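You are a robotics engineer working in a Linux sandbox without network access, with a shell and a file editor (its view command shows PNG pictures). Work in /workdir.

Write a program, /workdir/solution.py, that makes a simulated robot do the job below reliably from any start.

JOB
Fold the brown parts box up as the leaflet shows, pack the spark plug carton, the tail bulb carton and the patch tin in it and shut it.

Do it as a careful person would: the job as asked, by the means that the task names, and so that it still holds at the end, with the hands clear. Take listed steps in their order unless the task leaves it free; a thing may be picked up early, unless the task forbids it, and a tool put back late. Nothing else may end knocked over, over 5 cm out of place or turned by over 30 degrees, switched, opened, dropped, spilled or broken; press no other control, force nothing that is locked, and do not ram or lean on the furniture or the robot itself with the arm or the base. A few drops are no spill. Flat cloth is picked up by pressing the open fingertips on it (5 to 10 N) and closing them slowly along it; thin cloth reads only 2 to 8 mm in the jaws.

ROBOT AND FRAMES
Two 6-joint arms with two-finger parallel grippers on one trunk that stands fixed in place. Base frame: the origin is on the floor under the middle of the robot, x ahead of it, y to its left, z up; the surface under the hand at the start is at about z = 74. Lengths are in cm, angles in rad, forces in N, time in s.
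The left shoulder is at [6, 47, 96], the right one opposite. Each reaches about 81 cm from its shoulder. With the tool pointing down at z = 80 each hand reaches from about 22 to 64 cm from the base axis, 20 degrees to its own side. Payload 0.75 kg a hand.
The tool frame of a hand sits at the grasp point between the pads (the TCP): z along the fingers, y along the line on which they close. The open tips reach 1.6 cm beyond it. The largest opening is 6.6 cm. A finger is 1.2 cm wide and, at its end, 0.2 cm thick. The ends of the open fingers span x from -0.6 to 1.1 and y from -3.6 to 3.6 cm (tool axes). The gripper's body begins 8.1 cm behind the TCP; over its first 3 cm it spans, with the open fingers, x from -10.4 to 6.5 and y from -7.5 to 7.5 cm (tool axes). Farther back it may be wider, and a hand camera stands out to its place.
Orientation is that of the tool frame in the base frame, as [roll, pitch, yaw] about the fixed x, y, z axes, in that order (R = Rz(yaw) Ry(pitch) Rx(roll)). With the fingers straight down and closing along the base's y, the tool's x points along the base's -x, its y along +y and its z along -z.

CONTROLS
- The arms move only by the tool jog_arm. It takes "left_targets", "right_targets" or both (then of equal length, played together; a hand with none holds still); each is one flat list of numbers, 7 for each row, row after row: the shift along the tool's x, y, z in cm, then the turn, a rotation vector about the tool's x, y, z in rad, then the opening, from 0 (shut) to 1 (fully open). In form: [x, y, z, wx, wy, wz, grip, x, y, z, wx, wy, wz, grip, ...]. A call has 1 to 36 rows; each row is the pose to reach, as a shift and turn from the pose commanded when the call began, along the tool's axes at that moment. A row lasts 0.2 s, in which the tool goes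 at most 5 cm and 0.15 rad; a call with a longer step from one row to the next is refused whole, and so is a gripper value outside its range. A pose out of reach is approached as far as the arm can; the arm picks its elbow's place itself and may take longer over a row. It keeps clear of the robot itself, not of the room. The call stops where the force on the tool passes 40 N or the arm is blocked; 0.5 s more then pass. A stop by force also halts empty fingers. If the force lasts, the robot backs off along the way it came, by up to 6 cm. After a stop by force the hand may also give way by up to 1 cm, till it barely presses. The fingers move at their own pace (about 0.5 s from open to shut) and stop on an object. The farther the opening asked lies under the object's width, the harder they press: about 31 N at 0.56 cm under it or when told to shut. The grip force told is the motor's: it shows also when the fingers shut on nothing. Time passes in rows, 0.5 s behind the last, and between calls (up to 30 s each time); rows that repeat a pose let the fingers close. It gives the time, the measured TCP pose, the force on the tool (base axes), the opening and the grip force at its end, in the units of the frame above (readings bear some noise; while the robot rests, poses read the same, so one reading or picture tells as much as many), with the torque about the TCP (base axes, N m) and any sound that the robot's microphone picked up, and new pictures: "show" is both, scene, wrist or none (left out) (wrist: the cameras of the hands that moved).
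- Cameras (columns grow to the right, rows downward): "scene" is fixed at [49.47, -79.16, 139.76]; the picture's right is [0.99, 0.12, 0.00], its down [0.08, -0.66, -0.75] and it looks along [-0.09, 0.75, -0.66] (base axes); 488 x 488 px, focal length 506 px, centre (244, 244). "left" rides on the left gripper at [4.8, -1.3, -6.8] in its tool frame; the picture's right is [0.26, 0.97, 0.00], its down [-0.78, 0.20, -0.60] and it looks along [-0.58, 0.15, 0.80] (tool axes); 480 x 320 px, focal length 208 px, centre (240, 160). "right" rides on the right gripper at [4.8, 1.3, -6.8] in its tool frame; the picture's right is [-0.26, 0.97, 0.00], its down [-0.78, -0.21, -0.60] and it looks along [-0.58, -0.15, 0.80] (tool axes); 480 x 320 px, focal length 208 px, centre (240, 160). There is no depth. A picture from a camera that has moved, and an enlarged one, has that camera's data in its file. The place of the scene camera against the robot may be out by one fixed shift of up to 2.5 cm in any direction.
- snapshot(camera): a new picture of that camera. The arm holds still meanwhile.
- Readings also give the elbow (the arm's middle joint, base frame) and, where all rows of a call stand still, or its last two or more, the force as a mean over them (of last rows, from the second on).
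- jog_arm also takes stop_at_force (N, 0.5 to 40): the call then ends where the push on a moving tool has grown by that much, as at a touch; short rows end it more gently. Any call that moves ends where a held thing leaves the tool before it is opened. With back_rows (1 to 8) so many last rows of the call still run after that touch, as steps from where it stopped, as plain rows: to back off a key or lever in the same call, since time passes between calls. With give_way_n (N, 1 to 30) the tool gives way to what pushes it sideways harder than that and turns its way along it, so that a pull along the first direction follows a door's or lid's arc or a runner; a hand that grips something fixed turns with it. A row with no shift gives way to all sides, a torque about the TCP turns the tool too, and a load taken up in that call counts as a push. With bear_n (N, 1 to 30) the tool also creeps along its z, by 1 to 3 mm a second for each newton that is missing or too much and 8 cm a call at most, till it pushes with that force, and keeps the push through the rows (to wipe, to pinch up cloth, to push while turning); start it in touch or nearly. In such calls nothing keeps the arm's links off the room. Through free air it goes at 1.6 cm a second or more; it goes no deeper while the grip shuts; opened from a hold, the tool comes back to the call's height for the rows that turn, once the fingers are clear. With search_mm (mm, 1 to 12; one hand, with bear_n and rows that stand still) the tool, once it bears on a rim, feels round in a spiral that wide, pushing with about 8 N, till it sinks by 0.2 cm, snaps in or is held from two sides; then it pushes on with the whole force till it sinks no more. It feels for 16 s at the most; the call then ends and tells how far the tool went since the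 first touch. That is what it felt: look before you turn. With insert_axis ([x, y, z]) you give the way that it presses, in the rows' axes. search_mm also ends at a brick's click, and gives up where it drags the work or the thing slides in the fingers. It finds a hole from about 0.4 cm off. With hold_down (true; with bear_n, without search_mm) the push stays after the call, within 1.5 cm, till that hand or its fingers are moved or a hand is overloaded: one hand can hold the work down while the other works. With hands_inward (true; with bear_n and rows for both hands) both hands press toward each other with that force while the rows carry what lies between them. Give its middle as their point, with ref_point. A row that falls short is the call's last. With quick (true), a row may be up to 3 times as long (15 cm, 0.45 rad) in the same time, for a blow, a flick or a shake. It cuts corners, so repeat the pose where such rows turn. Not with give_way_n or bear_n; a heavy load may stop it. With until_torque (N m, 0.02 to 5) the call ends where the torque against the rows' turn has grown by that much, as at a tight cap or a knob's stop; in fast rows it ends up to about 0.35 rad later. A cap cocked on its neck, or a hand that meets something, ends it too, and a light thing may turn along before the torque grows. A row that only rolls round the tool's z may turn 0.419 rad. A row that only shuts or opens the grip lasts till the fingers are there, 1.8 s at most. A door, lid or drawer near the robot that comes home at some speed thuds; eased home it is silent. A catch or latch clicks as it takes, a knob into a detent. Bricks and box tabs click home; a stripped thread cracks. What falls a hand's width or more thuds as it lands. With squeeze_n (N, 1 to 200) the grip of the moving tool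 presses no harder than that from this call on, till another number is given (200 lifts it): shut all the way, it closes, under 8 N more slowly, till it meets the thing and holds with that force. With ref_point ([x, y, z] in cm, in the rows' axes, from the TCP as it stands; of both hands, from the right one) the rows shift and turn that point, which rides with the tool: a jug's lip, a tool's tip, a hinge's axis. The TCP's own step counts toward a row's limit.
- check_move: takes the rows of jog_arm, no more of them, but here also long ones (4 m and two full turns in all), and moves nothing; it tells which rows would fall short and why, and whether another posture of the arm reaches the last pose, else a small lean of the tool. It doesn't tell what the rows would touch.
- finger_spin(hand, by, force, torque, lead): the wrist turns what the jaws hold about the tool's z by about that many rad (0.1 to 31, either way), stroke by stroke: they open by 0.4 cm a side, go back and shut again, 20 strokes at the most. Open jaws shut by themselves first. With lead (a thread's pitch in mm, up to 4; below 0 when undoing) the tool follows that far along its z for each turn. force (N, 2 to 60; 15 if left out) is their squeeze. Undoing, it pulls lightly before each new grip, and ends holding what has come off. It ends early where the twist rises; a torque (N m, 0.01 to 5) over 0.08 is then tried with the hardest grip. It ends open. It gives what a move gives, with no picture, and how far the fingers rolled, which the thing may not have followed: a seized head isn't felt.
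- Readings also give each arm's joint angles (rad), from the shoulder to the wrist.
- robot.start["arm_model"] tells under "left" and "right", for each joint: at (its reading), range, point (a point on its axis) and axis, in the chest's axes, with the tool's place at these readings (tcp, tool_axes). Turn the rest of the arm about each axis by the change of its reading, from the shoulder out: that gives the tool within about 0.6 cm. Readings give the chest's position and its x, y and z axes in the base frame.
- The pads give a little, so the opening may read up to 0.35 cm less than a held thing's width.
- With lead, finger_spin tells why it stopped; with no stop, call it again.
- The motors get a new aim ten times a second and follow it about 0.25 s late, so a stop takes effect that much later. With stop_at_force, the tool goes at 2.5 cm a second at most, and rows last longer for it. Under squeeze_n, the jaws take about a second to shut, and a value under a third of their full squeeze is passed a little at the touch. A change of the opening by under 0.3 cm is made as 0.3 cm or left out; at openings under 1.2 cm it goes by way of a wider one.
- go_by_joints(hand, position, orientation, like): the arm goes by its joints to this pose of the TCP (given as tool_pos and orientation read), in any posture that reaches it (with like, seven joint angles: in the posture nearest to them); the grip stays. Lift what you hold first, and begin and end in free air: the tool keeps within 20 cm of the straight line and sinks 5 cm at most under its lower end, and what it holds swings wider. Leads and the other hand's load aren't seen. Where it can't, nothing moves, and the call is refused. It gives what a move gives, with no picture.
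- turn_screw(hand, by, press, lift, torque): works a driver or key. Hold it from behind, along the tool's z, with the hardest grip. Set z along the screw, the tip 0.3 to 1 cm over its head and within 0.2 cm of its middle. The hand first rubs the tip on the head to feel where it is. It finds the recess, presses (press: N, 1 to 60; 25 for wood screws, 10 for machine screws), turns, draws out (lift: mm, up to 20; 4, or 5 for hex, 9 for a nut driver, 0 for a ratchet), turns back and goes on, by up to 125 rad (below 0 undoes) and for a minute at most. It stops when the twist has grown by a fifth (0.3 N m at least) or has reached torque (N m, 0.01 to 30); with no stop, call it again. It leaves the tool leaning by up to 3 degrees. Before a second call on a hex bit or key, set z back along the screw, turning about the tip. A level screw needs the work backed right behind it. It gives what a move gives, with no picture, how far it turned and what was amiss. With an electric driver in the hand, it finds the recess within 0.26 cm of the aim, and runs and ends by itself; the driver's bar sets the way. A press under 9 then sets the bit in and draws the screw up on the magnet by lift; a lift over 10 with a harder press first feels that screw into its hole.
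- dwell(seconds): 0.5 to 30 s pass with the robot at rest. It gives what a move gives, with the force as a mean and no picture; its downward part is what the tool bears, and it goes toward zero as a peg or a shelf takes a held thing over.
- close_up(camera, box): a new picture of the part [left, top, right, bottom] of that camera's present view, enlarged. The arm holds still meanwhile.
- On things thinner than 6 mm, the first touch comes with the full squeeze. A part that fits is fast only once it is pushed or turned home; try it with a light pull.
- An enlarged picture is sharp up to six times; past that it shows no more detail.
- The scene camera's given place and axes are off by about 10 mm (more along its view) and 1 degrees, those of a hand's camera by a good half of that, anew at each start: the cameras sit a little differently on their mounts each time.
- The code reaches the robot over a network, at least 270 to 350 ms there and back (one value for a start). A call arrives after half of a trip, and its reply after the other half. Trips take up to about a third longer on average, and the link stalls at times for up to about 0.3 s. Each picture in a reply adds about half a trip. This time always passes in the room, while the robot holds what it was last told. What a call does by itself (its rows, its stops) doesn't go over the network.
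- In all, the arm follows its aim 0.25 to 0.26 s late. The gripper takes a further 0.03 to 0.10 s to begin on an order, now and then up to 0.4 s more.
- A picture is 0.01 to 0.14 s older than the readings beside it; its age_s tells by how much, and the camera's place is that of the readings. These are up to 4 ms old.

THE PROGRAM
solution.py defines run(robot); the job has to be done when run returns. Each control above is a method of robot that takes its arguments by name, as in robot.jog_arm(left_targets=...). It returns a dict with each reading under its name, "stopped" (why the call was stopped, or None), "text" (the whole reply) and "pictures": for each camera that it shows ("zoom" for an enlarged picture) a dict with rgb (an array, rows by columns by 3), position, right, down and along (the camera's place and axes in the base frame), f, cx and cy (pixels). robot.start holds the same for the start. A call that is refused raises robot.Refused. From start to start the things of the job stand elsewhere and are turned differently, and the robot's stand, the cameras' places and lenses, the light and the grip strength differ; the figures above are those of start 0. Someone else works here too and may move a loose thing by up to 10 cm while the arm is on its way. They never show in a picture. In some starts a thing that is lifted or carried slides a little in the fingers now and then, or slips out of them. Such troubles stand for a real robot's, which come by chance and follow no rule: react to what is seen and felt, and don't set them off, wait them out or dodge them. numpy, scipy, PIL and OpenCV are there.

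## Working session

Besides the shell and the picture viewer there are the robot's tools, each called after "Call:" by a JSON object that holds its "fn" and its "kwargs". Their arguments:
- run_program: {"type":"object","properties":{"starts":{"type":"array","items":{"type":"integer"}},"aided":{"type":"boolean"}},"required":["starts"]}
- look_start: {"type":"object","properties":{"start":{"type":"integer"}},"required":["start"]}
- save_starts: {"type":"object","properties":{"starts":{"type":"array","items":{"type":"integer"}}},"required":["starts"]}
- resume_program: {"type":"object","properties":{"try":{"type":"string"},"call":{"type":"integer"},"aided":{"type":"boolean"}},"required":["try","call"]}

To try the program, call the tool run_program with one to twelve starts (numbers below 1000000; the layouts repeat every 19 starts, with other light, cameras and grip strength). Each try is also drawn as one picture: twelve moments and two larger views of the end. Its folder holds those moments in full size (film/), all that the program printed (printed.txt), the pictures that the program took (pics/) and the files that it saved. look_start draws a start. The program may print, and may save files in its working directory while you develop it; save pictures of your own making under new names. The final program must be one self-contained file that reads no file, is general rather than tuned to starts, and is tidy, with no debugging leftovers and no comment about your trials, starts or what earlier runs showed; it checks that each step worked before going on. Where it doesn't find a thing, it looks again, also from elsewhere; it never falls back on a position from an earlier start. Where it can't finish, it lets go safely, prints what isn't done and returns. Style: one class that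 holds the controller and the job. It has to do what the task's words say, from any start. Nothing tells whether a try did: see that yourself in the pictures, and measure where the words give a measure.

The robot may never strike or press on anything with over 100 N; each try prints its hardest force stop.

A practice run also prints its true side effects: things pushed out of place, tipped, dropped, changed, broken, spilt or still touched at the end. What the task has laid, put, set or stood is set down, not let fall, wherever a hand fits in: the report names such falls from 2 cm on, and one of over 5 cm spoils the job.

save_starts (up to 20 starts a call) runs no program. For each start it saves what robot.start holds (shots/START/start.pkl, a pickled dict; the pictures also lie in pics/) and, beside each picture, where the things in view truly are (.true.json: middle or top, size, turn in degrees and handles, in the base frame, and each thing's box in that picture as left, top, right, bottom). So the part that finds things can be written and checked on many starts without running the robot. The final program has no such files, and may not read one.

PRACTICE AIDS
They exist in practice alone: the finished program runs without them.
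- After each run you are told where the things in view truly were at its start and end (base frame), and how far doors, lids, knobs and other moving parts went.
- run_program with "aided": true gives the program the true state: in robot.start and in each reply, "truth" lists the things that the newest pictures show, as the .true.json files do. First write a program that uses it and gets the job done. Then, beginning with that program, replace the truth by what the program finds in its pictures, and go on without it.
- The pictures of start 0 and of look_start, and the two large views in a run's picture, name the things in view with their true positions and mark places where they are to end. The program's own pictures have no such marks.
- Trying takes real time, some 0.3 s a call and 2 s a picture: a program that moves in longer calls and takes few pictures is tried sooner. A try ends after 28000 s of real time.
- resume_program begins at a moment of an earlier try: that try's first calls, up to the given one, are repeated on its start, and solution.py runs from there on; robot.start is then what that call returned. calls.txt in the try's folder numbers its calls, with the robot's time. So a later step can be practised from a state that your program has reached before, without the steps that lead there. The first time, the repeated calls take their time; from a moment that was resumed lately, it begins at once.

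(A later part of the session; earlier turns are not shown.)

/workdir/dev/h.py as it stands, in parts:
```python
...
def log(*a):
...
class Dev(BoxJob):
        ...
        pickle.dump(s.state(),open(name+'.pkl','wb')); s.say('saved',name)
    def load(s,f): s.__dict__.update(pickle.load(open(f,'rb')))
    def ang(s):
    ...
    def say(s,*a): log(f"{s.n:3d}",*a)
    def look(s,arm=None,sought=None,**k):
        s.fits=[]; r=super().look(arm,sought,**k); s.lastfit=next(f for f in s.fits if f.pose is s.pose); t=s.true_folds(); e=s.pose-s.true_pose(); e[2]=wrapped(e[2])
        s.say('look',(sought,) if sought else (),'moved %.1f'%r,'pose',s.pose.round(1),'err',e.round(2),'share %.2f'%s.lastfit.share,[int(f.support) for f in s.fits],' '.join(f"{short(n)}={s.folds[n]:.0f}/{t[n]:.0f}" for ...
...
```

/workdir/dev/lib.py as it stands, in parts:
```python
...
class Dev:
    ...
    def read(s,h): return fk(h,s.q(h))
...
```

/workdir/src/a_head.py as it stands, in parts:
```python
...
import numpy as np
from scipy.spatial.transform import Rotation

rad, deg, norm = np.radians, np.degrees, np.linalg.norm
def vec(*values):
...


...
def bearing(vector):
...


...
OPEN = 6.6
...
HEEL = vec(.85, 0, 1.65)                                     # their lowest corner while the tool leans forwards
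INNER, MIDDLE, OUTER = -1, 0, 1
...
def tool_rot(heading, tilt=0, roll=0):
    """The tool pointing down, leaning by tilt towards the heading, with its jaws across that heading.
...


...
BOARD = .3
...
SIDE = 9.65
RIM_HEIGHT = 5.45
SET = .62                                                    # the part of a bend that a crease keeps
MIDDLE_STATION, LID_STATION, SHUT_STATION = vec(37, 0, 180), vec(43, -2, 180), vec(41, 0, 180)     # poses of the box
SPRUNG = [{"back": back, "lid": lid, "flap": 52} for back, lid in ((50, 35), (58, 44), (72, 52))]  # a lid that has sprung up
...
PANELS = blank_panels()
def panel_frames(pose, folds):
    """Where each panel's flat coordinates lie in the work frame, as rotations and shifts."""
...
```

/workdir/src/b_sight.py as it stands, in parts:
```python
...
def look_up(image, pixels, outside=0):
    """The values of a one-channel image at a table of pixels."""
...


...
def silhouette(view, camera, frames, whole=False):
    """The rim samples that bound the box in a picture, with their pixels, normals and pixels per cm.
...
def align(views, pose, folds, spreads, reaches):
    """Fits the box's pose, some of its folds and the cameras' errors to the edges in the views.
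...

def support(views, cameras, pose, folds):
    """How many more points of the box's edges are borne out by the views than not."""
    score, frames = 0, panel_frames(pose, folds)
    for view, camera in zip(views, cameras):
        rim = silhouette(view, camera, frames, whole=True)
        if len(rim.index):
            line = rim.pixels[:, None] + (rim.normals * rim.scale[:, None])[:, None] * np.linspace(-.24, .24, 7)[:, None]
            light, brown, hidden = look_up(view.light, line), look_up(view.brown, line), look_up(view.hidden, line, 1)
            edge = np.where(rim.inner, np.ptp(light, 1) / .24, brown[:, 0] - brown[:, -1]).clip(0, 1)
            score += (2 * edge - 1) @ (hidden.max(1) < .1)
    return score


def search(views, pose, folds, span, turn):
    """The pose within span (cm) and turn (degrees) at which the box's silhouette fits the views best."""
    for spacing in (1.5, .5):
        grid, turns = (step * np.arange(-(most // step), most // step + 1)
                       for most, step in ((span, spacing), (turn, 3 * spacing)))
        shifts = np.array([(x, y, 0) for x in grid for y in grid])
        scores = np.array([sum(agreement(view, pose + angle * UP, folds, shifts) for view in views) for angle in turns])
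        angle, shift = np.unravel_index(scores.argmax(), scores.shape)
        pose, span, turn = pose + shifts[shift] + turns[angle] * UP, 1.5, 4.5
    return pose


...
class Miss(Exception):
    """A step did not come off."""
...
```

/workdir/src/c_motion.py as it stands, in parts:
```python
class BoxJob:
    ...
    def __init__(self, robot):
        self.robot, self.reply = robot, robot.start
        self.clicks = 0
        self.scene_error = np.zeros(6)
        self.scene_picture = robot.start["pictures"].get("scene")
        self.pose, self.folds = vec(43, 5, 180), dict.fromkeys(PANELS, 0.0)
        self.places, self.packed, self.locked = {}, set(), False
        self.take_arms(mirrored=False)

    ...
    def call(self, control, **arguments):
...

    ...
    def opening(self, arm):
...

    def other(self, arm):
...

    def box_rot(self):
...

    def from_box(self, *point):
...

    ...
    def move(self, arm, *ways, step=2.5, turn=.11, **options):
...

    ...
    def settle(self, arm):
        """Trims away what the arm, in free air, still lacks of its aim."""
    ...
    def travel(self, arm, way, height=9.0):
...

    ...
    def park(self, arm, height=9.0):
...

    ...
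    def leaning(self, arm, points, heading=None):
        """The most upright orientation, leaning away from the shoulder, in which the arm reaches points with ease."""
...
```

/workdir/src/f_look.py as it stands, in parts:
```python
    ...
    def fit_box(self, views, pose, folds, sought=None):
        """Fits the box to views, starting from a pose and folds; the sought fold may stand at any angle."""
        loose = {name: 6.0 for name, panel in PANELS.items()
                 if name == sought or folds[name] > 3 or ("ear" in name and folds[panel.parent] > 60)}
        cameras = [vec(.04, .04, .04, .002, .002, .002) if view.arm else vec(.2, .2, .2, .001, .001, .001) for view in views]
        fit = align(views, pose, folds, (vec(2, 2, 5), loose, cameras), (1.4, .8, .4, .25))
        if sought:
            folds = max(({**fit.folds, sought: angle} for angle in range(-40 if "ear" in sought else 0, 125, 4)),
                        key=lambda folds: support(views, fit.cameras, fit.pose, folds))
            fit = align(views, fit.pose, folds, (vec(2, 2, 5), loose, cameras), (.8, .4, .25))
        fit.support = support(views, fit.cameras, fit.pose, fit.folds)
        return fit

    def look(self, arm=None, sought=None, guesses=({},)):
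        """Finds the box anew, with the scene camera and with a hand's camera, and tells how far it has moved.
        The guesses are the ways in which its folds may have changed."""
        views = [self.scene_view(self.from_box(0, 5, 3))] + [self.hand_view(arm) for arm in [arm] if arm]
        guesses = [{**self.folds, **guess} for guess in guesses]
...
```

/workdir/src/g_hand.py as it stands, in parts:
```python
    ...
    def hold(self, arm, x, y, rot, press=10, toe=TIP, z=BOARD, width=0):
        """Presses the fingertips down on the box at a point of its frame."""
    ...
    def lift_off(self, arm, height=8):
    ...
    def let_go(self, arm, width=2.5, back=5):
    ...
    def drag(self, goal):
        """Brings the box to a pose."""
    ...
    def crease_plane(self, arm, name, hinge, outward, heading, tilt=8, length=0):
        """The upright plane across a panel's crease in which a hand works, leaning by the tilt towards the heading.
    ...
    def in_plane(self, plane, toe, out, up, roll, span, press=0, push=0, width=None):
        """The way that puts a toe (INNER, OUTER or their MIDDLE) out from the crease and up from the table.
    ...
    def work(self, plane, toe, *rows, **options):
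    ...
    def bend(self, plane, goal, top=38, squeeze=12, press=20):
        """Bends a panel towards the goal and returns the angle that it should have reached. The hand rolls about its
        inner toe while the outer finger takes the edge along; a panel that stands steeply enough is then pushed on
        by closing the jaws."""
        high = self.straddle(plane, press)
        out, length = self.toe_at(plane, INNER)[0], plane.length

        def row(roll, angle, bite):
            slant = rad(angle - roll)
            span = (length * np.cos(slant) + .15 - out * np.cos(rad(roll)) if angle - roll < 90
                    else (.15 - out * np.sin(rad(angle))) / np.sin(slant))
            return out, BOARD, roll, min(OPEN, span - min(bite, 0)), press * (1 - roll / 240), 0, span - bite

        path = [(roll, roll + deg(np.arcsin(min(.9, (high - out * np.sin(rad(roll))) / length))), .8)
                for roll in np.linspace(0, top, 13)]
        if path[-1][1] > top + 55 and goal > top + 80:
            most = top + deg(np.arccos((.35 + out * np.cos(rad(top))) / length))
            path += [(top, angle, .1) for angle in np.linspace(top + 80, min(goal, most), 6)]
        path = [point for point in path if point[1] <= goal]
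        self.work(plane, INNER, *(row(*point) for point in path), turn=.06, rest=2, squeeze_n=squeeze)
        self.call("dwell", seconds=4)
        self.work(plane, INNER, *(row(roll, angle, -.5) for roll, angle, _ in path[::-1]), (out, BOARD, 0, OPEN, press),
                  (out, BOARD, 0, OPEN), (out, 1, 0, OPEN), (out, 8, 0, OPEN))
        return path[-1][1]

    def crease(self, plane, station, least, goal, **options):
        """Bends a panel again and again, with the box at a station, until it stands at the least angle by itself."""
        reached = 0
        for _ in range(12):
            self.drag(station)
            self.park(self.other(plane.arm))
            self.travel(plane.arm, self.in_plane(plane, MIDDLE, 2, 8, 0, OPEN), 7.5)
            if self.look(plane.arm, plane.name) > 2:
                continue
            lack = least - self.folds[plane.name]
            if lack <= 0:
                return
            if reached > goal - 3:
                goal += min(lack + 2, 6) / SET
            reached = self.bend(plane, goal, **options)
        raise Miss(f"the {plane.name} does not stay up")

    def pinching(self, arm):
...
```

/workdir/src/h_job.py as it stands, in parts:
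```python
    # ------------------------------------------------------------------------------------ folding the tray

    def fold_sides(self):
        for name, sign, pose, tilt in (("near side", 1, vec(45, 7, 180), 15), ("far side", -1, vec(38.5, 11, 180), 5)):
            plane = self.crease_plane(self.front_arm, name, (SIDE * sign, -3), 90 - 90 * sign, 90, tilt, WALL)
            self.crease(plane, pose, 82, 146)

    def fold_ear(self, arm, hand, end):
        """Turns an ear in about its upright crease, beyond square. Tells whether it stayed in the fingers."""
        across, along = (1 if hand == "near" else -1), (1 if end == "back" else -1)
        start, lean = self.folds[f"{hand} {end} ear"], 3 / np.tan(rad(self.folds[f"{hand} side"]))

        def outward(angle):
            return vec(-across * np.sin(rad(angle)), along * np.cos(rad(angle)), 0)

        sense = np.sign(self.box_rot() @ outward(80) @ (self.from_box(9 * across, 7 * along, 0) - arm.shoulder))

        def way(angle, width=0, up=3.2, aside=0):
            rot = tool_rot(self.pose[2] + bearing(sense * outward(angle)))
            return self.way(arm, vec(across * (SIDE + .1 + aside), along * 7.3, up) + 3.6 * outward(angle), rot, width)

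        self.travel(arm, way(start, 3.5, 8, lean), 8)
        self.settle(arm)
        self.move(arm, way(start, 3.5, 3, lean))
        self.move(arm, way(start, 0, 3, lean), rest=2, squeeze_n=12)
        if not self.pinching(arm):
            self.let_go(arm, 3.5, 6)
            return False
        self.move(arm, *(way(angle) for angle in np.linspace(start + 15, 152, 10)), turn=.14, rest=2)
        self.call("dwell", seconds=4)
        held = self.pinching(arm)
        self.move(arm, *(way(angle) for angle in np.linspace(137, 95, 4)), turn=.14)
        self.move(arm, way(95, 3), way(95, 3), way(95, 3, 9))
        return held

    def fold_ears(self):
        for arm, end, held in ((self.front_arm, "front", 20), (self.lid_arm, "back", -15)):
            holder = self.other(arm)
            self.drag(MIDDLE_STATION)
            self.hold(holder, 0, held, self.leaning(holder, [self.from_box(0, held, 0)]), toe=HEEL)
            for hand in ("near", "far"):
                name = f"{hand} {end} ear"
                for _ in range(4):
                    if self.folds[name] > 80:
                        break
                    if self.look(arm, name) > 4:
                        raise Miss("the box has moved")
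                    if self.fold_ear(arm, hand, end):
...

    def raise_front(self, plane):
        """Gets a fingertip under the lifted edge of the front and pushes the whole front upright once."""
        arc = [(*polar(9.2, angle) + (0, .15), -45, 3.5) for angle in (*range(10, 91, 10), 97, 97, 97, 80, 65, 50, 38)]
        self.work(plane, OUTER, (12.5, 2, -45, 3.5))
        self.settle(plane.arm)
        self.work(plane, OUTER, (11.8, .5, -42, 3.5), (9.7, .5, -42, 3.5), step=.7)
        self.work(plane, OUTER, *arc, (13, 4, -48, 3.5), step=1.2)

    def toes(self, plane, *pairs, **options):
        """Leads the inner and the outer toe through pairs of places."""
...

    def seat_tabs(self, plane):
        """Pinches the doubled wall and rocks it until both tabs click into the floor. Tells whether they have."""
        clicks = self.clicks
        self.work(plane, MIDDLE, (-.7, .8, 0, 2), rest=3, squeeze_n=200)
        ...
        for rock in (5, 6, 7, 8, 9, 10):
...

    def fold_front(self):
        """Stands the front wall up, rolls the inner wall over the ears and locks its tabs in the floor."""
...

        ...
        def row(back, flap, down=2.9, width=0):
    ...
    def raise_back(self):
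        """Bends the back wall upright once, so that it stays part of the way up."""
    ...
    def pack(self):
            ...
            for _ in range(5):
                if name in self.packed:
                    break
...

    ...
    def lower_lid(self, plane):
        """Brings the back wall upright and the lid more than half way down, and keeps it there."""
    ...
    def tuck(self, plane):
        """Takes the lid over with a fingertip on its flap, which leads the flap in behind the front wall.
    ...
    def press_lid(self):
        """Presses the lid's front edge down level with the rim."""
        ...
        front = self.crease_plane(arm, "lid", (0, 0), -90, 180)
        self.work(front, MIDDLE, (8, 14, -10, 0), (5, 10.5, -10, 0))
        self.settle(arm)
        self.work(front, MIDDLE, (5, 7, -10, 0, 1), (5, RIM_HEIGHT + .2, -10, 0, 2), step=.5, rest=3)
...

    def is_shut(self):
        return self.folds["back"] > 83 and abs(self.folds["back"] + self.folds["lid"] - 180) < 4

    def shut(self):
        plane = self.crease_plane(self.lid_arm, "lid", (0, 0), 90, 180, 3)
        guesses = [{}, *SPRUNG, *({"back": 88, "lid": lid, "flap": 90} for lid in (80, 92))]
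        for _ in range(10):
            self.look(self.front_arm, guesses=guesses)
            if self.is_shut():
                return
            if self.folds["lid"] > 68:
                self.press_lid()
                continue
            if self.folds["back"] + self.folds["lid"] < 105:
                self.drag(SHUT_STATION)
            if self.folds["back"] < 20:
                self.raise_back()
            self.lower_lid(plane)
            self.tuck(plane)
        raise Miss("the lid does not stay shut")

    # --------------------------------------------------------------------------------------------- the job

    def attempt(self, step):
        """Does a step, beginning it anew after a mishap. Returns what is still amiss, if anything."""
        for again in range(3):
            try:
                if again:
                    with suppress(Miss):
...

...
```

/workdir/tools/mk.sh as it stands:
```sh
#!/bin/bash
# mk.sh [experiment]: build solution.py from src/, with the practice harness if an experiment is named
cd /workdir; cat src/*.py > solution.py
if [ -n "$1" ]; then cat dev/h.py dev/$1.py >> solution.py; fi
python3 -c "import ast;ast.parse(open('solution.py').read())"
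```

```bash
cd /workdir; for s in 1 4 5 7 12 0; do grep -h "STOPPED.*force" -B1 runs/080_start$s/log.txt | grep -v "^--" | sed -E 's/  +/ /g; s/STOPPED stopped in/STOP/; s/the force on the tool passed its limit//; s/ (front|top|inner|nfe|nbe|ffe|fbe)=[-0-9?\/]+//g; s/box\(.*//' | cut -c1-150 | grep -v look | sed "s/^/$s: /"; done; echo; python3 - <<'E'
import re,glob,numpy as np
for key in ('38. ','40. '):
  for f in sorted(glob.glob('/workdir/runs/080_*/log.txt')):
    o=[]
    for l in open(f):
        m=re.match(r"\s*\d+\s+([lr]) \[\s*\S+\s+0.3\s+(38|40)\.\s.*F \[(.*?)\]",l)
        if m and m[2]+'. '==key: o.append(m[1]+'%d'%np.linalg.norm(np.array(m[3].split(),float)))
    print(key,f[22:-8],' '.join(o[:26]))
E
```

```text
1: 418 r [-3.96 0.3 38. 1.25 16.83 0. 1.15] in [-3.81 0.3 ] out [-3.12 0.82] w 0.86 sh 0.8 F [11 7 27] ns=58 nw=170 
1: 420 STOP row 2 (right hand):  [[0.8, 0.2, -0.2], [-0.5, -0.9, 8.9]]
4: 517 r [-3.22 0.3 38. 1.53 16.83 0. 1.43] in [-3.19 0.26] out [-2.32 0.93] w 1.1 sh 0.8 F [11 8 28] ns=59 nw=163 
4: 519 STOP row 7 (right hand):  [[-0.7, -0.3, -0.1], [-2.6, -1.2, 9.5]]
5: 237 l [-1.05 0.3 38. 5.49 16.83 0. 4.69] in [-0.45 0.49] out [3.19 3.34] w 4.62 sh 0.4 F [-7 5 16] ns=86 fs=54 
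5: 239 STOP row 15 (left hand):  [[1.7, -1.1, 7.5], [0.2, -0.1, -0.1]]
5: 330 STOP row 3 (left hand):  a [[-0.4, 1.6, 6.2], [-1.7, -2.3, 5.4]]
5: 349 NOTE left hand out of reach, approached as far as the arm can: row 1 (row 1: joint 6 at its end (1 is at the shoulder); short
5: 350 STOP row 3 (left hand):  a [[0.1, -0.1, 6.3], [-0.8, -1.4, 6.0]]
5: 369 NOTE left hand out of reach, approached as far as the arm can: row 1 (row 1: joint 6 at its end (1 is at the shoulder); short
5: 370 STOP row 3 (left hand):  a [[-0.5, 1.7, 6.1], [-1.7, -1.5, 5.7]]
7: 327 STOP row 3 (right hand):  [[-1.1, 2.2, 4.3], [-0.8, -0.4, 5.1]]
7: 349 STOP row 3 (right hand):  [[-0.7, 1.8, 3.1], [0.4, -1.8, 7.2]]
7: 480 r [-3.08 0.3 38. 1.54 16.83 0. 1.44] in [-2.95 0.3 ] out [-2.06 0.98] w 1.12 sh 0.7 F [10 8 28] nw=162 
7: 482 STOP row 8 (right hand):  [[0.5, 0.0, -0.2], [-2.5, 0.0, 9.7]]
12: 333 r [-3.58 0.3 38. 1.77 16.83 0. 1.67] in [-3.72 0.41] out [-2.44 1.4 ] w 1.62 sh 0.8 F [ 5 -5 24] ns=156 
12: 335 STOP row 6 (right hand):  [[0.1, -1.3, 0.2], [-2.6, -2.7, 8.3]]
0: 989 l [ 10.19 1.34 -40. 4.2 ] in [6.49 5.04] out [9.7 2.27] w 4.24 sh 0.0 F [-2 4 7] back=66 lid=11 flap=53 ns=61 nw=74? fw=90 
0: 992 STOP row 6 (left hand):  a [[-0.2, 1.3, 7.0], [-0.8, -1.4, -0.2]]

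38.  t0 l25 l27 l27 l24 l32 l31 l15 l14 l16 l15 l15 l17 l21 r27 r26 r30 r14 r14 r19 r27 r25 r23 r24 r22 r25 r21
38.  t1 l22 l22 l26 l25 l27 l16 l22 l16 l21 l17 l19 r27 r23 r28 r29 r15 r14 r17 r26 r22 r24 r23 r24 r23 r25 r23
38.  t10 r23 r23 r27 r23 r27 r25 r14 r16 r19 r18 r18 l29 l23 l30 l13 l19 l19 l20 l24 l22 l23 l24 l24 l22 l23
38.  t12 r25 r25 r23 r29 r25 r27 r29 r29 r28 r27 r28 r27 r29 r26 r26 r28 r30 r29 r33 r25 r30 r35 r33 r26 r31 r15
38.  t2 r21 r21 r24 r24 r22 r24 r28 r16 r16 r18 r15 r16
38.  t3 l24 l24 l23 l30 l28 l27 l17 l14 l16 l21 l19 l16 r28 r24 r29 r14 r15 r19 r19 r25 r25
38.  t4 l25 l29 l26 l31 l25 l17 l15 l18 l20 l23 r22 r25 r24 r23 r22 r31 r31 r30 r29 r31 r29 r13 r13 r17 r28 r24
38.  t5 l21 l24 l25 l22 l28 l23 l15 l15 l18 l14 l18 l18
38.  t6 l25 l26 l26 l27 l29 l30 l14 l16 l15 l20 l20 r27 r22 r29 r31 r29 r30 r12 r17 r18 r17 r22 r26 r24
38.  t7 l25 l26 l26 l25 l30 l18 l13 l16 l21 l17 l20 r30 r23 r30 r15 r13 r19 r22 r25 r26
38.  t8 l22 l24 l25 l24 l27 l29 l14 l19 l20 l17 l16 r28 r27 r34 r11 r14 r14 r17 r27 r23
38.  t9 l23 l25 l23 l25 l28 l28 l17 l18 l16 l18 l18 l20
40.  t0 l21 l26 l23 l23 l27 l22 l21 l23 l24 l30
40.  t1 l28
40.  t10 r22 r24 r22 r22 r30
40.  t12 
40.  t2 r28
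40.  t3 l28
40.  t4 l30
40.  t5 
40.  t6 l21
40.  t7 l30
40.  t8 l18 l25 l27 l26
40.  t9 l28
```

```bash
cd /workdir; for s in 0 1 3 4 6 7 8 10; do echo "--- $s"; awk '/== +shut/,/END/' runs/080_start$s/log.txt | grep -E "look|END|WITHDRAW" | sed -E "s/pose \[[^]]*\] //; s/ (front|top|inner|fs|nfe|nbe|ffe|fbe|nw|fw|ns)=[-0-9?\/]+//g; s/  +/ /g" | cut -c1-170 | tail -7; done; grep -h "spot" runs/080_start*/log.txt | awk '{print $NF}' | head -0; python3 - <<'E'
import re,glob
for f in sorted(glob.glob('/workdir/runs/080_*/log.txt')):
    L=[l for l in open(f) if ' spot ' in l or ' carry ' in l]
    print(f[22:-8],len(L),'None:',sum(l.strip().endswith('None') for l in L),'carries',[('T' if ' True ' in l else 'F') for l in L if ' carry ' in l])
E
```

```text
--- 0
963 look () moved 0.1 err [-0.1 -0.23 0.07] share 0.96 [220, -1, 7, -54, 32, 13] back=29/31 flap=52/53
973 look () moved 0.4 err [-0.07 -0.34 0.05] share 0.98 [229] back=29/31 flap=52/53
988 look ('lid',) moved 7.7 err [-0.39 -0.43 -0.68] share 0.62 [-105, -92, 23] back=88/66 lid=102/11 flap=58/53
992 WITHDRAW back=63 lid=11 flap=53 box(39.9,8.8,181)t0
999 look () moved 0.3 err [-0.2 -1.05 -0.31] share 0.90 [66] back=88/51 lid=102/8 flap=58/53
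1001 look () moved 0.6 err [-0.11 -0.44 -0.19] share 0.88 [56, -6, -3, 0, 9, 97] back=88/51 lid=92/8 flap=90/53
1003 END back=51? lid=8 flap=53 box(39.9,8.8,181)t0
--- 1
727 look () moved 0.1 err [-0.06 0.59 1. ] share 0.97 [240, 11, 18, 5, 95, 70] back=29/31 flap=67/63
737 look () moved 0.4 err [0.1 0.63 0.97] share 0.97 [161] back=29/31 flap=67/63
749 look ('lid',) moved 0.2 err [-0.12 0.57 1.23] share 1.00 [191] back=91/91 lid=55/56 flap=64/63
761 look () moved 0.1 err [-0.1 0.58 1. ] share 1.00 [115, 51, 45, 18] back=90/90 lid=61/61 flap=83/82
771 look () moved 0.4 err [-0.08 0.63 1.35] share 0.97 [99, 71, 109, 109, 157, 153] back=90/90 lid=86/91 flap=90/89
775 END back=90? lid=91? flap=89? box(40.8,-0.6,178)t0
--- 3
623 look () moved 0.0 err [0.28 0.06 0.36] share 0.99 [276, 0, 3, 0, 80, 64] back=29/31 flap=49/49
631 look () moved 0.2 err [0.35 0.13 0.6 ] share 1.00 [278] back=28/30 flap=49/49
643 look ('lid',) moved 0.2 err [0.14 0.14 0.66] share 1.00 [132] back=92/90 lid=54/56 flap=54/49
652 look () moved 0.2 err [ 0.27 0.12 -0.09] share 1.00 [87, -20, -3, -45] back=90/90 lid=63/63 flap=82/80
662 look () moved 0.5 err [0.2 0.1 0.26] share 1.00 [59, 44, 24, 11, 86, 81] back=91/90 lid=86/92 flap=90/88
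666 END back=90? lid=92? flap=88? box(40.6,0.5,180)t0
--- 4
896 look () moved 0.1 err [ 0.6 -0.11 0.11] share 0.98 [177, -7, -16, -15, 92, 64] back=30/32 flap=60/57
904 look () moved 0.2 err [ 0.65 -0.14 -0.7 ] share 0.97 [150] back=30/31 flap=61/57
918 look ('lid',) moved 0.7 err [ 0.65 -0.29 -0.61] share 1.00 [154] back=89/91 lid=51/48 flap=56/57
931 look () moved 0.2 err [ 0.69 -0.29 -0.33] share 1.00 [81, 2, 4, 7] back=91/90 lid=61/61 flap=82/81
941 look () moved 0.5 err [ 0.6 -0.28 -0.02] share 1.00 [93, 86, 66, 64, 111, 107] back=91/90 lid=86/91 flap=90/89
945 END back=90? lid=91? flap=89? box(40.0,1.1,181)t0
--- 6
735 look () moved 0.1 err [ 0.44 -0.5 -1.42] share 0.99 [358, 11, 0, 19, 72, 66] back=28/31 flap=50/49
743 look () moved 0.6 err [ 0.4 -0.58 -1.01] share 1.01 [356] back=28/31 flap=50/49
756 look ('lid',) moved 0.4 err [ 0.5 -0.97 -0.9 ] share 0.99 [173] back=91/90 lid=61/60 flap=45/44
768 look () moved 0.2 err [ 0.34 -0.86 -0.95] share 0.97 [152, -32, -2, 4] back=88/88 lid=65/66 flap=77/76
778 look () moved 0.5 err [ 0.37 -0.79 -1.11] share 0.99 [210, 143, 149, 60, 182, 175] back=91/90 lid=85/89 flap=77/91
782 END back=90? lid=89? flap=91? box(40.2,1.0,181)t0
--- 7
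676 look () moved 0.1 err [ 0.2 -0.05 0.7 ] share 0.98 [238, 184, 193, 178, 95, 108] back=32/26 lid=2/10 flap=47/42
685 look () moved 0.5 err [0.09 0. 0.75] share 1.00 [309] back=31/26 lid=2/9 flap=48/42
697 look ('lid',) moved 0.2 err [ 0.19 -0.01 0.82] share 1.01 [185] back=92/90 lid=52/54 flap=46/42
708 look () moved 0.2 err [0.15 0.01 0.55] share 0.98 [156, 29, 34, 59] back=90/88 lid=65/66 flap=80/77
718 look () moved 0.2 err [0.24 0. 0.86] share 1.00 [178, 118, 159, 163, 197, 194] back=90/90 lid=87/92 flap=90/89
722 END back=90? lid=92? flap=89? box(40.7,-0.1,178)t0
--- 8
645 look () moved 0.0 err [ 0.35 -0.31 -0.58] share 1.00 [209, 28, 14, 15, 91, 60] back=29/31 flap=53/52
654 look () moved 0.1 err [ 0.35 -0.22 -0.55] share 1.01 [276] back=29/31 flap=53/52
665 look ('lid',) moved 0.3 err [ 0.41 -0.49 -0.54] share 1.00 [178] back=91/90 lid=57/58 flap=54/52
678 look () moved 0.2 err [ 0.37 -0.38 -0.25] share 1.00 [119, -28, -41, -22] back=91/89 lid=63/65 flap=80/77
688 look () moved 0.7 err [ 0.22 -0.42 -0.86] share 0.99 [159, 90, 102, 18, 172, 146] back=90/90 lid=87/93 flap=90/87
692 END back=90? lid=93? flap=87? box(40.8,0.6,180)t0
--- 10
704 look () moved 0.1 err [-0.26 0.12 -0.13] share 0.98 [281, 40, 23, 27, 59, 48] back=30/32 flap=58/55
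713 look () moved 0.5 err [-0.47 0.39 -0.32] share 1.00 [216] back=29/32 flap=58/55
725 look ('lid',) moved 0.2 err [-0.43 0.12 -0.02] share 1.01 [130] back=92/90 lid=55/57 flap=57/55
735 look () moved 0.2 err [-0.37 0.2 0.12] share 0.99 [104, -47, 31, -29] back=89/90 lid=63/62 flap=80/81
745 look () moved 0.3 err [-0.34 0.09 0.32] share 1.00 [40, 99, 40, 15, 117, 111] back=89/88 lid=89/93 flap=90/87
749 END back=88? lid=93? flap=87? box(41.1,0.5,180)t0
t0 19 None: 0 carries ['T', 'T', 'T', 'T', 'F', 'T']
t1 16 None: 0 carries ['T', 'T', 'T', 'T', 'T']
t10 18 None: 0 carries ['T', 'T', 'T', 'T', 'T', 'T']
t12 11 None: 2 carries ['T', 'T', 'T']
t2 7 None: 0 carries ['T', 'T']
t3 19 None: 0 carries ['T', 'T', 'T', 'T', 'T', 'T']
t4 19 None: 0 carries ['T', 'T', 'T', 'T', 'T', 'T']
t5 10 None: 0 carries ['T', 'F', 'T']
t6 23 None: 5 carries ['T', 'T', 'T', 'T', 'T', 'T']
t7 17 None: 1 carries ['T', 'T', 'T', 'T', 'T']
t8 19 None: 0 carries ['F', 'T', 'T', 'T', 'T', 'T']
t9 7 None: 0 carries ['T', 'T']
```

```bash
cd /workdir; for s in 0 5 8; do echo "-- $s"; grep -E " spot | carry |STOPPED|NOTE" runs/080_start$s/log.txt | grep -B5 -A3 "carry.*False" | sed -E 's/array//g; s/  +/ /g' | cut -c1-190; done; python3 tools/ov.py 080_start3 662 /tmp/a.png
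```

```text
-- 0
918 spot tail bulb carton left (([54.1, 47.2, -0.4]), ([ 0.21, -0.63]), 0)
931 carry tail bulb carton True [41.87 2.68 90.06] true ([41.9, 3.1, 75.6], -90.0, 0)
932 spot tail bulb carton left (([41.8, 2.7, 90.8]), ([-0.14, -0.36]), 1)
935 spot spark plug carton left (([44.4, 47. , 1. ]), ([-0.03, -0.59]), 1)
940 STOPPED stopped in row 9 (left hand): the held thing left the tool; the comman [[-2.0, 0.1, 0.7], [-0.3, 0.1, 0.0]]
943 carry spark plug carton False None true ([45.9, 45.1, 75.2], 174.0, 0)
944 spot spark plug carton None (([45.7, 44.7, -0.7]), ([-0.24, -0.36]), 5)
948 spot spark plug carton left (([45.9, 44.6, -5.3]), ([ 0.03, -0.52]), 1)
960 carry spark plug carton True [37.6 2.71 90.1 ] true ([37.5, 3.1, 75.5], 90.0, 0)
-- 5
 39 spot tail bulb carton None (([54.7, 42.9, 43.6]), ([ 0.48, -0.22]), 4)
 39 spot spark plug carton None (([29.2, 36.4, 49.8]), ([ 0.22, -0.19]), 1)
 41 spot spark plug carton left (([29.5, 36.2, 49.1]), ([ 0.5 , -0.37]), 0)
 50 carry spark plug carton True [ 44. 47. 180.] true ([43.5, 47.5, 75.2], -180.0, 0)
 55 spot patch tin right (([ 48.1, -29.9, -14.5]), ([-0.41, -0.33]), 0)
 61 carry patch tin False None true ([40.5, -33.9, 75.0], -12.0, 0)
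 62 spot patch tin None (([ 40. , -34.4, -11.9]), ([-0.47, -0.48]), 0)
 67 spot patch tin right (([ 40.1, -34.2, -12. ]), ([-0.37, -0.33]), 0)
 78 carry patch tin True [ 44. -47. 180.] true ([44.7, -46.7, 75.0], 1.0, 0)
-- 8
 39 spot patch tin None (([ 49.3, -42.2, 66.3]), ([ 0.15, -0.33]), 1)
 39 spot tail bulb carton None (([48.1, 28.3, 7.5]), ([ 0.41, -0.22]), 3)
 39 spot spark plug carton None (([38.6, 38.5, 13.8]), ([ 0.51, -0.19]), -1)
 41 spot spark plug carton left (([38.5, 38.2, 14.9]), ([ 0.42, -0.47]), 0)
 48 carry spark plug carton False None true ([40.1, 31.0, 75.2], 7.0, 0)
 49 spot spark plug carton None (([40.6, 30.9, 6.3]), ([ 0.53, -0.12]), -1)
 53 spot spark plug carton left (([40.5, 30.6, 7.1]), ([ 0.36, -0.39]), 0)
 61 carry spark plug carton True [ 44. 47. 180.] true ([43.4, 47.3, 75.2], 0.0, 0)
```

View /tmp/a.png

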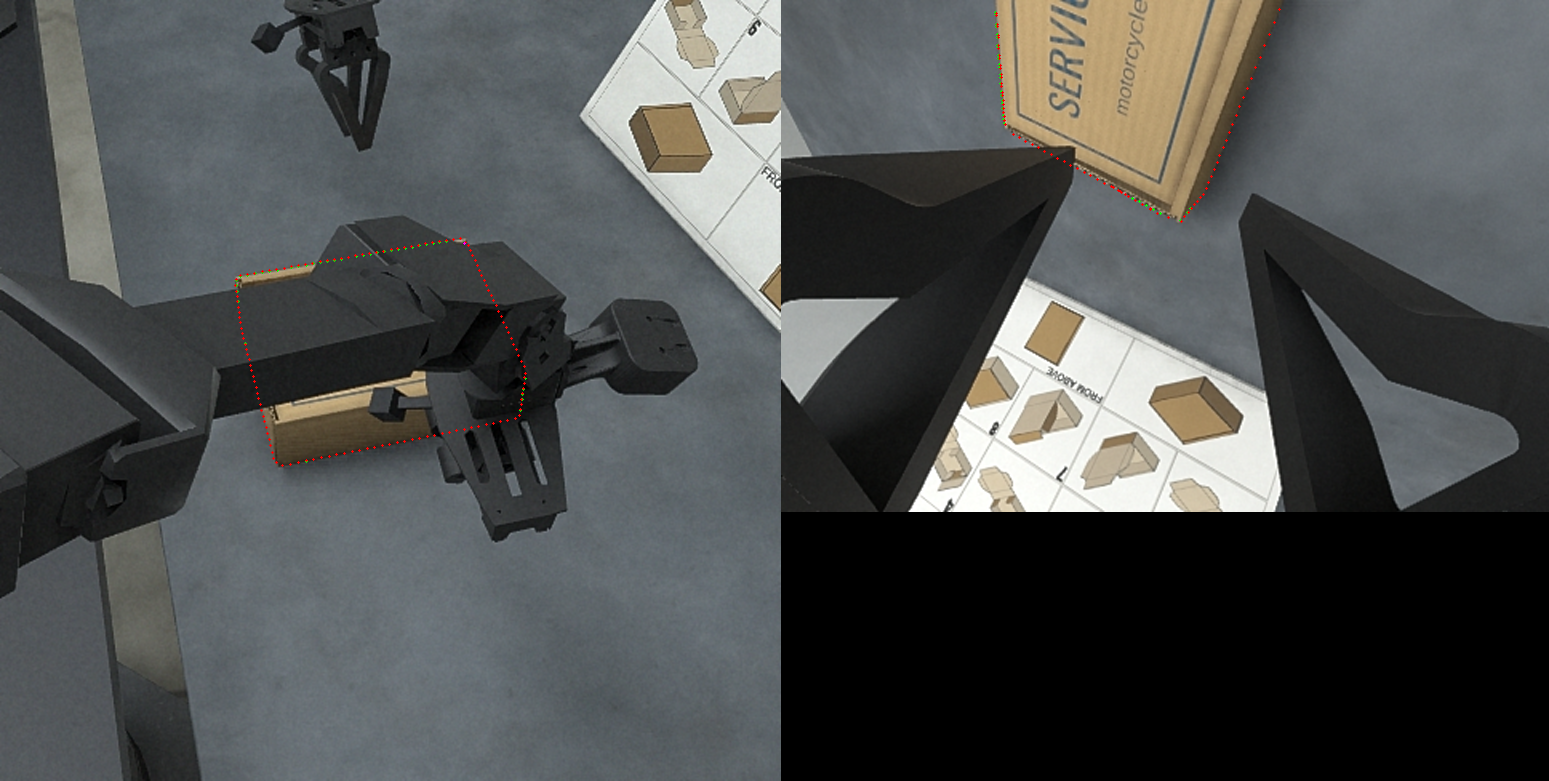

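```bash
cd /workdir; python3 - <<'E'
import re
def sub(f,a,b,n=1):
    s=open(f).read(); assert s.count(a)==n,(f,a,s.count(a)); open(f,'w').write(s.replace(a,b))
f='src/b_sight.py'
s=open(f).read(); i=s.index('def support('); j=s.index('def search(')
s=s[:i]+'''def support(views, cameras, pose, folds):
    """How much more of the box's edges is borne out by the views than not. Edges that overlap count once."""
    score, frames = 0, panel_frames(pose, folds)
    for view, camera in zip(views, cameras):
        rim = silhouette(view, camera, frames, whole=True)
        if len(rim.index):
            line = rim.pixels[:, None] + (rim.normals * rim.scale[:, None])[:, None] * np.linspace(-.4, .4, 11)[:, None]
            light, brown, hidden = look_up(view.light, line), look_up(view.brown, line), look_up(view.hidden, line, 1)
            inner = (np.ptp(light[:, 2:-2], 1) / .24).clip(0, 1) * np.minimum(brown[:, 0], brown[:, -1])
            edge = np.where(rim.inner, inner, brown[:, 2] - brown[:, -3]).clip(0, 1)
            crowd = np.exp(-.5 * (cdist(rim.pixels, rim.pixels) / (.35 * rim.scale[:, None])) ** 2).sum(1)
            score += (2 * edge - 1) / crowd @ (hidden[:, 2:-2].max(1) < .1)
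    return score


'''+s[j:]
open(f,'w').write(s)
sub('src/a_head.py','from scipy.spatial.transform','from scipy.spatial.distance import cdist\nfrom scipy.spatial.transform')
f='src/f_look.py'
s=open(f).read(); i=s.index('        loose = {name: 6.0'); j=s.index('        fit.support = support')
s=s[:i]+'''        cameras = [vec(.04, .04, .04, .002, .002, .002) if view.arm else vec(.2, .2, .2, .001, .001, .001) for view in views]

        def fitted(pose, folds, *reaches):
            loose = {name: 6.0 for name, panel in PANELS.items()
                     if name == sought or folds[name] > 3 or (name.endswith("ear") and folds[panel.parent] > 60)}
            return align(views, pose, folds, (vec(2, 2, 5), loose, cameras), reaches)

        fit = fitted(pose, folds, 1.4, .8, .4, .25)
        if sought:
            folds = max(({**fit.folds, sought: angle} for angle in range(-36 if sought.endswith("ear") else 0, 113, 4)),
                        key=lambda folds: support(views, fit.cameras, fit.pose, folds))
            fit = fitted(fit.pose, folds, .8, .4, .25)
'''+s[j:]
open(f,'w').write(s)
f='src/g_hand.py'
sub(f,'''        self.work(plane, INNER, *(row(roll, angle, -.5) for roll, angle, _ in path[::-1]), (out, BOARD, 0, OPEN, press),
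''','''        press /= 2
        self.work(plane, INNER, *(row(roll, angle, -.5) for roll, angle, _ in path[::-1]), (out, BOARD, 0, OPEN, press),
''')
sub(f,'''    def crease(self, plane, station, least, goal, **options):
        """Bends a panel again and again, with the box at a station, until it stands at the least angle by itself."""
        reached = 0
''','''    def crease(self, plane, station, least, goal, guesses=({},), **options):
        """Bends a panel again and again, with the box at a station, until it stands at the least angle by itself."""
        reached, most = 0, goal + 10
''')
sub(f,"self.look(plane.arm, plane.name) > 2","self.look(plane.arm, plane.name, guesses) > 2")
sub(f,"goal += min(lack + 2, 6) / SET","goal = min(most, goal + (lack + 1.5) / SET)")
f='src/h_job.py'
sub(f,'''            self.crease(plane, pose, 82, 146)''','''            splayed = [{f"{hand} {end} ear": angle for end in ("front", "back")} for angle in (0, -10, -22)]
            self.crease(plane, pose, 82, 146, splayed)''')
sub(f,'''        for name, sign, pose, tilt in (("near side", 1, vec(45, 7, 180), 15), ("far side", -1, vec(38.5, 11, 180), 5)):
            plane = self.crease_plane(self.front_arm, name,''','''        for hand, sign, pose, tilt in (("near", 1, vec(45, 7, 180), 15), ("far", -1, vec(38.5, 11, 180), 5)):
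            plane = self.crease_plane(self.front_arm, f"{hand} side",''')
s=open(f).read(); i=s.index('    def fold_ear('); j=s.index('    def raise_front(')
s=s[:i]+'''    def fold_ear(self, arm, hand, end):
        """Turns an ear in about its upright crease, beyond square. Tells whether it stayed in the fingers."""
        name, across, along = f"{hand} {end} ear", (1 if hand == "near" else -1), (1 if end == "back" else -1)
        lean = 3 / np.tan(rad(self.folds[f"{hand} side"]))

        def outward(angle):
            return vec(-across * np.sin(rad(angle)), along * np.cos(rad(angle)), 0)

        sense = np.sign(self.box_rot() @ outward(80) @ (self.from_box(9 * across, 7 * along, 0) - arm.shoulder))

        def way(angle, width=0, up=3.2, aside=0):
            rot = tool_rot(self.pose[2] + bearing(sense * outward(max(angle, -15))))
            return self.way(arm, vec(across * (SIDE + .1 + aside), along * 7.3, up) + 3.6 * outward(angle), rot, width)

        self.travel(arm, way(self.folds[name], OPEN, 8, lean), 8)
        if self.look(arm, name) > 4:
            raise Miss("the box has moved")
        start = self.folds[name]
        self.move(arm, way(start, 3.5, 7, lean), rest=2)
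        self.settle(arm)
        self.move(arm, way(start, 3.5, 3, lean))
        self.move(arm, way(start, 0, 3, lean), rest=2, squeeze_n=12)
        if not self.pinching(arm):
            self.let_go(arm, 3.5, 6)
            return False
        self.move(arm, *(way(angle) for angle in np.linspace(start + 15, 152, 10)), turn=.14, rest=2)
        self.call("dwell", seconds=4)
        held = self.pinching(arm)
        self.move(arm, *(way(angle) for angle in np.linspace(137, 95, 4)), turn=.14)
        self.move(arm, way(95, 3), way(95, 3), way(95, 3, 9))
        self.folds[name] = 88 if held else 45
        return held

    def fold_ears(self):
        for arm, end, held in ((self.front_arm, "front", 20), (self.lid_arm, "back", -15)):
            holder = self.other(arm)
            self.drag(MIDDLE_STATION)
            self.hold(holder, 0, held, self.leaning(holder, [self.from_box(0, held, 0)]), toe=HEEL)
            for hand in ("near", "far"):
                if (hand, end) not in self.done and not any(self.fold_ear(arm, hand, end) for _ in range(4)):
                    raise Miss(f"the {hand} {end} ear slips")
                self.done.add((hand, end))
            self.lift_off(holder)
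        self.park(self.lid_arm)

'''+s[j:]
i=s.index('    def seat_tabs('); j=s.index('    def fold_front(')
s=s[:i]+'''    def press_wall(self, clicks):
        """Presses the free hand on the inner edge of the doubled wall's top until so many clicks have been heard."""
        arm, rot = self.lid_arm, tool_rot(self.pose[2] - 90, 8, -35)
        aside = self.way(arm, (9, 6, 11), rot, OPEN, toe=HEEL)
        self.travel(arm, aside)
        self.look(arm, guesses=[{"front": 90, "top": 70, "inner": 110}])
        for y in (-6.65, -6.3, -7):
            if self.clicks < clicks:
                self.hold(arm, 8, y, rot, 26, HEEL, RIM_HEIGHT)
                self.lift_off(arm, 3)
        self.move(arm, aside)
        self.park(arm)

    def seat_tabs(self, plane):
        """Pinches the doubled wall and rocks it until both tabs click into the floor. Tells whether they have."""
        clicks = self.clicks + 2
        self.work(plane, MIDDLE, (-.7, .8, 0, 2), rest=3, squeeze_n=200)
        self.work(plane, MIDDLE, (-.33, .85, 0, 1, 0, 0, 0), rest=3)
        for rock in range(5, 11):
            if self.clicks < clicks and (rock < 8 or self.opening(plane.arm) > 1.05):
                for roll, press in ((-rock, 0), (rock, 8)):
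                    self.work(plane, MIDDLE, (-.33, .85, roll, 1, press, 0, 0), rest=2)
        self.work(plane, MIDDLE, (-.33, .9, 0, 1, 0, 0, 0))
        if self.clicks < clicks:
            self.work(plane, MIDDLE, (-.33, .85, 0, 1, 4, 0, 0), squeeze_n=10)
            self.press_wall(clicks)
        if self.clicks >= clicks:
            self.let_go(plane.arm, 3, 8)
            return True
        self.toes(plane, ((-2.5, .9), (.4, .9)), ((-4.3, 2), (.8, 2)), ((-5, 6), (1.5, 5)), ((-3, 12), (3.5, 11)), step=1)
        return False

'''+s[j:]
i=s.index('    def is_shut('); j=s.index('    # ------',i)
s=s[:i]+'''    def is_shut(self):
        """Looks along the lid from behind, where a gap shows best."""
        arm = self.lid_arm
        self.park(self.front_arm)
        self.travel(arm, self.way(arm, (7, 20, 8), tool_rot(self.pose[2] - 105, 25), OPEN))
        self.look(arm, "lid", [{"back": 90, "flap": 90}, *SPRUNG])
        self.park(arm)
        return abs(self.folds["back"] - 90) < 6 and abs(self.folds["back"] + self.folds["lid"] - 181) < 4

    def shut(self):
        plane = self.crease_plane(self.lid_arm, "lid", (0, 0), 90, 180, 3)
        guesses = [{}, *SPRUNG, *({"back": 88, "lid": lid, "flap": 90} for lid in (80, 92))]
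        for _ in range(10):
            self.look(self.front_arm, guesses=guesses)
            if self.folds["lid"] > 68 and self.is_shut():
                return
            if self.folds["lid"] > 68:
                self.press_lid()
                continue
            if self.folds["back"] + self.folds["lid"] < 105:
                self.drag(SHUT_STATION)
            if self.folds["back"] < 20:
                self.raise_back()
            self.lower_lid(plane)
            self.tuck(plane)
        raise Miss("the lid does not stay shut")

'''+s[j:]
s=s.replace("self.packed","self.done").replace('''        self.work(front, MIDDLE, (8, 14, -10, 0), (5, 10.5, -10, 0))
''','''        self.travel(arm, self.in_plane(front, MIDDLE, 5, 10.5, -10, 0))
''').replace("for again in range(3):","for again in range(4):")
open(f,'w').write(s)
sub('src/c_motion.py','self.packed,','self.done,')
sub('dev/h.py','''    def look(s,arm=None,sought=None,**k):
        s.fits=[]; r=super().look(arm,sought,**k)''','''    def look(s,arm=None,sought=None,*a,**k):
        s.fits=[]; r=super().look(arm,sought,*a,**k)''')
sub('dev/h.py',"def load(s,f): s.__dict__.update(pickle.load(open(f,'rb')))","def load(s,f): s.__dict__.update(pickle.load(open(f,'rb')))")
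E
cat tools/mock.py; tools/mk.sh; cd /tmp && python3 /workdir/tools/mock.py 'range(19)' 'clear_table fold_sides fold_ears fold_front fold_lid_flaps raise_back pack shut' 2>&1 | tail -22 | cut -c1-200
```

```text
_n=__name__; __name__='x'
exec(open('/workdir/tools/lay.py').read())
class MockRobot:
    class Refused(Exception): pass
    def __init__(s,st):
        s.start=st; s.r={k:v for k,v in st.items() if k!='pictures'}; s.warn=[]; s.where=''; s.cmd={}; s.t=0
        for h in('left','right'):
            now=links(s.sh(h),s.q(h)); s.cmd[h]=(now.pos,now.rot)
    def sh(s,h): return vec(6,47 if h=='left' else -47,96)
    def sg(s,h): return vec(-1,1,1,-1,1,-1) if h=='left' else np.ones(6)
    def q(s,h): return vec(*s.r[h+'_joint angles'])[[0,1,3,4,5,6]]*s.sg(h)
    def jog_arm(s,**k):
        s.r=dict(s.r)
        for h in s.cmd:
            if h+'_targets' not in k: continue
            rows=np.array(k[h+'_targets']).reshape(-1,7); p,R=s.cmd[h]; q0=s.q(h); assert len(rows)<=36
            for r in rows:
                P,Q=p+R@r[:3],R@rotation(r[3:6]); q=posture(s.sh(h),P,Q)
                if q is None: s.warn.append((s.where,h,'unreach',P.round())); continue
                if abs(q-q0).max()>.4 or q[4]<.22 or q[2]<.7 or q[1]>1.15: s.warn.append((s.where,h,P.round(),q.round(2),round(abs(q-q0).max(),2)))
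                q0=q
            s.cmd[h]=(P,Q); q=(q0+JOINT_SAG*own_weight(links(s.sh(h),q0)))*s.sg(h); s.r[h+'_joint angles']=[q[0],q[1],0,*q[2:]]; s.r[h+'_width']=r[6]*6.6; s.r[h+'_force']=[0,0,20]; s.r[h+'_ft_torque']=[0,0,0]
        s.t+=len(rows)*.2+.9; s.r.update(text='',stopped=None,clock=s.t); return s.r
    def dwell(s,seconds): s.t+=seconds; return s.r
class Mock(Dev):
    verbose=False; inhand=.25
    def say(s,*a): pass
    def save(s,n): pass
    def zoom(s,*a,**k): pass
    def look(s,*a,**k): s.looks+=1; s.use_aim=True; return 0
    def seat_tabs(s,p): s.clicks-=0; super().seat_tabs(p); s.folds.update(front=90); return True
    def lift_lid(s,p): super().lift_lid(p); s.folds['back']=15
    def tuck(s,p): super().tuck(p); s.folds["lid"]=84
    def press_lid(s): super().press_lid(); s.folds['lid']=90
    looks=0
    def raise_front(s,p): super().raise_front(p); s.folds['front']=35
    def hand_view(s,a): return None
    def scene_view(s,*a): return None
    def spot(s,name,*a,**k): return s.mockplaces[name]
    def settle(s,a): pass
    def opening(s,a): return max(s.inhand,s.reply[a.name+'_width'])
    def bend(s,plane,*a,**k): r=super().bend(plane,*a,**k); s.folds[plane.name]=.62*r-4; s.carried_log.append((plane.name,round(r))); return r
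    def carry(s,name,*a,**k):
        s.inhand=THINGS[name].size[1]; s.use_aim=True; r=BoxJob.carry(s,name,*a,**k); s.inhand=.25; s.mockplaces[name]=s.places[name]; s.carried_log.append((name[:5],r,None if s.places[name] is None else s.places[name].round())); return r
    def toe_at(s,plane,toe):
        v=super().toe_at(plane,toe); return vec(v[0],max(v[1],-.08))
    def measured(s,a): return Record(**{**vars(super().measured(a)),**(dict(pos=a.aim.pos,rot=a.aim.rot) if hasattr(a,'aim') and s.use_aim else {})})
    use_aim=False
def mock(i,names,cls=Mock):
    d0,it=layout(i); rb=MockRobot(start(i)); d=cls(rb); d.carried_log=[]
    d.move_both([d.swing(a,d.rest_way(a),9) for a in d.arms],step=4,turn=.14)
    if d0.mirror[1]<0: d.take_arms(True)
    d.pose=d0.pose; d.mockplaces=dict(it); d.places=dict(it)
    for n in names.split():
        rb.where=n
        if not d.steps(n): break
    seen=set(); w=[x for x in rb.warn if x[:2] not in seen and not seen.add(x[:2])]
    print(i,'t=%.0f'%rb.t,'calls',d.n,'looks',d.looks,len(rb.warn),w,d.carried_log if '-c' in sys.argv else '')
if _n=='__main__':
    for i in eval(sys.argv[1]): mock(i,sys.argv[2])
19 clear_table; 81 fold_sides; 130 fold_ears; 178 fold_front; 244 fold_lid_flaps; 266 raise_back; 309 pack; 347 shut; 0 t=1012 calls 347 looks 50 0 [] 
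19 clear_table; 81 fold_sides; 130 fold_ears; 178 fold_front; 244 fold_lid_flaps; 266 raise_back; 308 pack; 346 shut; 1 t=1010 calls 346 looks 50 0 [] 
20 clear_table; 82 fold_sides; 131 fold_ears; 179 fold_front; 245 fold_lid_flaps; 267 raise_back; 312 pack; 350 shut; 2 t=1022 calls 350 looks 50 0 [] 
29 clear_table; 91 fold_sides; 140 fold_ears; 188 fold_front; 254 fold_lid_flaps; 276 raise_back; 319 pack; 357 shut; 3 t=1041 calls 357 looks 50 0 [] 
29 clear_table; 91 fold_sides; 140 fold_ears; 188 fold_front; 254 fold_lid_flaps; 276 raise_back; 319 pack; 357 shut; 4 t=1038 calls 357 looks 50 0 [] 
20 clear_table; 82 fold_sides; 131 fold_ears; 179 fold_front; 245 fold_lid_flaps; 267 raise_back; 311 pack; 349 shut; 5 t=1018 calls 349 looks 50 2 [('', 'right', array([ 29.,  -1., 105.]), array([1.1
29 clear_table; 91 fold_sides; 140 fold_ears; 188 fold_front; 254 fold_lid_flaps; 276 raise_back; 319 pack; 357 shut; 6 t=1041 calls 357 looks 50 0 [] 
20 clear_table; 82 fold_sides; 131 fold_ears; 179 fold_front; 245 fold_lid_flaps; 267 raise_back; 312 pack; 350 shut; 7 t=1025 calls 350 looks 50 0 [] 
19 clear_table; 81 fold_sides; 130 fold_ears; 178 fold_front; 244 fold_lid_flaps; 266 raise_back; 309 pack; 347 shut; 8 t=1011 calls 347 looks 50 0 [] 
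20 clear_table; 82 fold_sides; 131 fold_ears; 179 fold_front; 245 fold_lid_flaps; 267 raise_back; 311 pack; 349 shut; 9 t=1019 calls 349 looks 50 0 [] 
30 clear_table; 92 fold_sides; 141 fold_ears; 189 fold_front; 255 fold_lid_flaps; 277 raise_back; 322 pack; 360 shut; 10 t=1042 calls 360 looks 50 0 [] 
10 clear_table; 63 fold_sides; 112 fold_ears; 160 fold_front; 226 fold_lid_flaps; 248 raise_back; 292 pack; 330 shut; 11 t=971 calls 330 looks 49 0 [] 
29 clear_table; 91 fold_sides; 140 fold_ears; 188 fold_front; 254 fold_lid_flaps; 276 raise_back; 320 pack; 358 shut; 12 t=1038 calls 358 looks 50 0 [] 
10 clear_table; 72 fold_sides; 121 fold_ears; 169 fold_front; 235 fold_lid_flaps; 257 raise_back; 303 pack; 341 shut; 13 t=1001 calls 341 looks 50 0 [] 
29 clear_table; 91 fold_sides; 140 fold_ears; 188 fold_front; 254 fold_lid_flaps; 276 raise_back; 320 pack; 358 shut; 14 t=1039 calls 358 looks 50 0 [] 
30 clear_table; 92 fold_sides; 141 fold_ears; 189 fold_front; 255 fold_lid_flaps; 277 raise_back; 320 pack; 358 shut; 15 t=1038 calls 358 looks 50 0 [] 
29 clear_table; 91 fold_sides; 140 fold_ears; 188 fold_front; 254 fold_lid_flaps; 276 raise_back; 319 pack; 357 shut; 16 t=1042 calls 357 looks 50 0 [] 
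29 clear_table; 91 fold_sides; 140 fold_ears; 188 fold_front; 254 fold_lid_flaps; 276 raise_back; 319 pack; 357 shut; 17 t=1040 calls 357 looks 50 0 [] 
20 clear_table; 82 fold_sides; 131 fold_ears; 179 fold_front; 245 fold_lid_flaps; 267 raise_back; 311 pack; 349 shut; 18 t=1022 calls 349 looks 50 0 [] 
```

```bash
cd /workdir; tools/mk.sh x2
```

```text
(no output)
```

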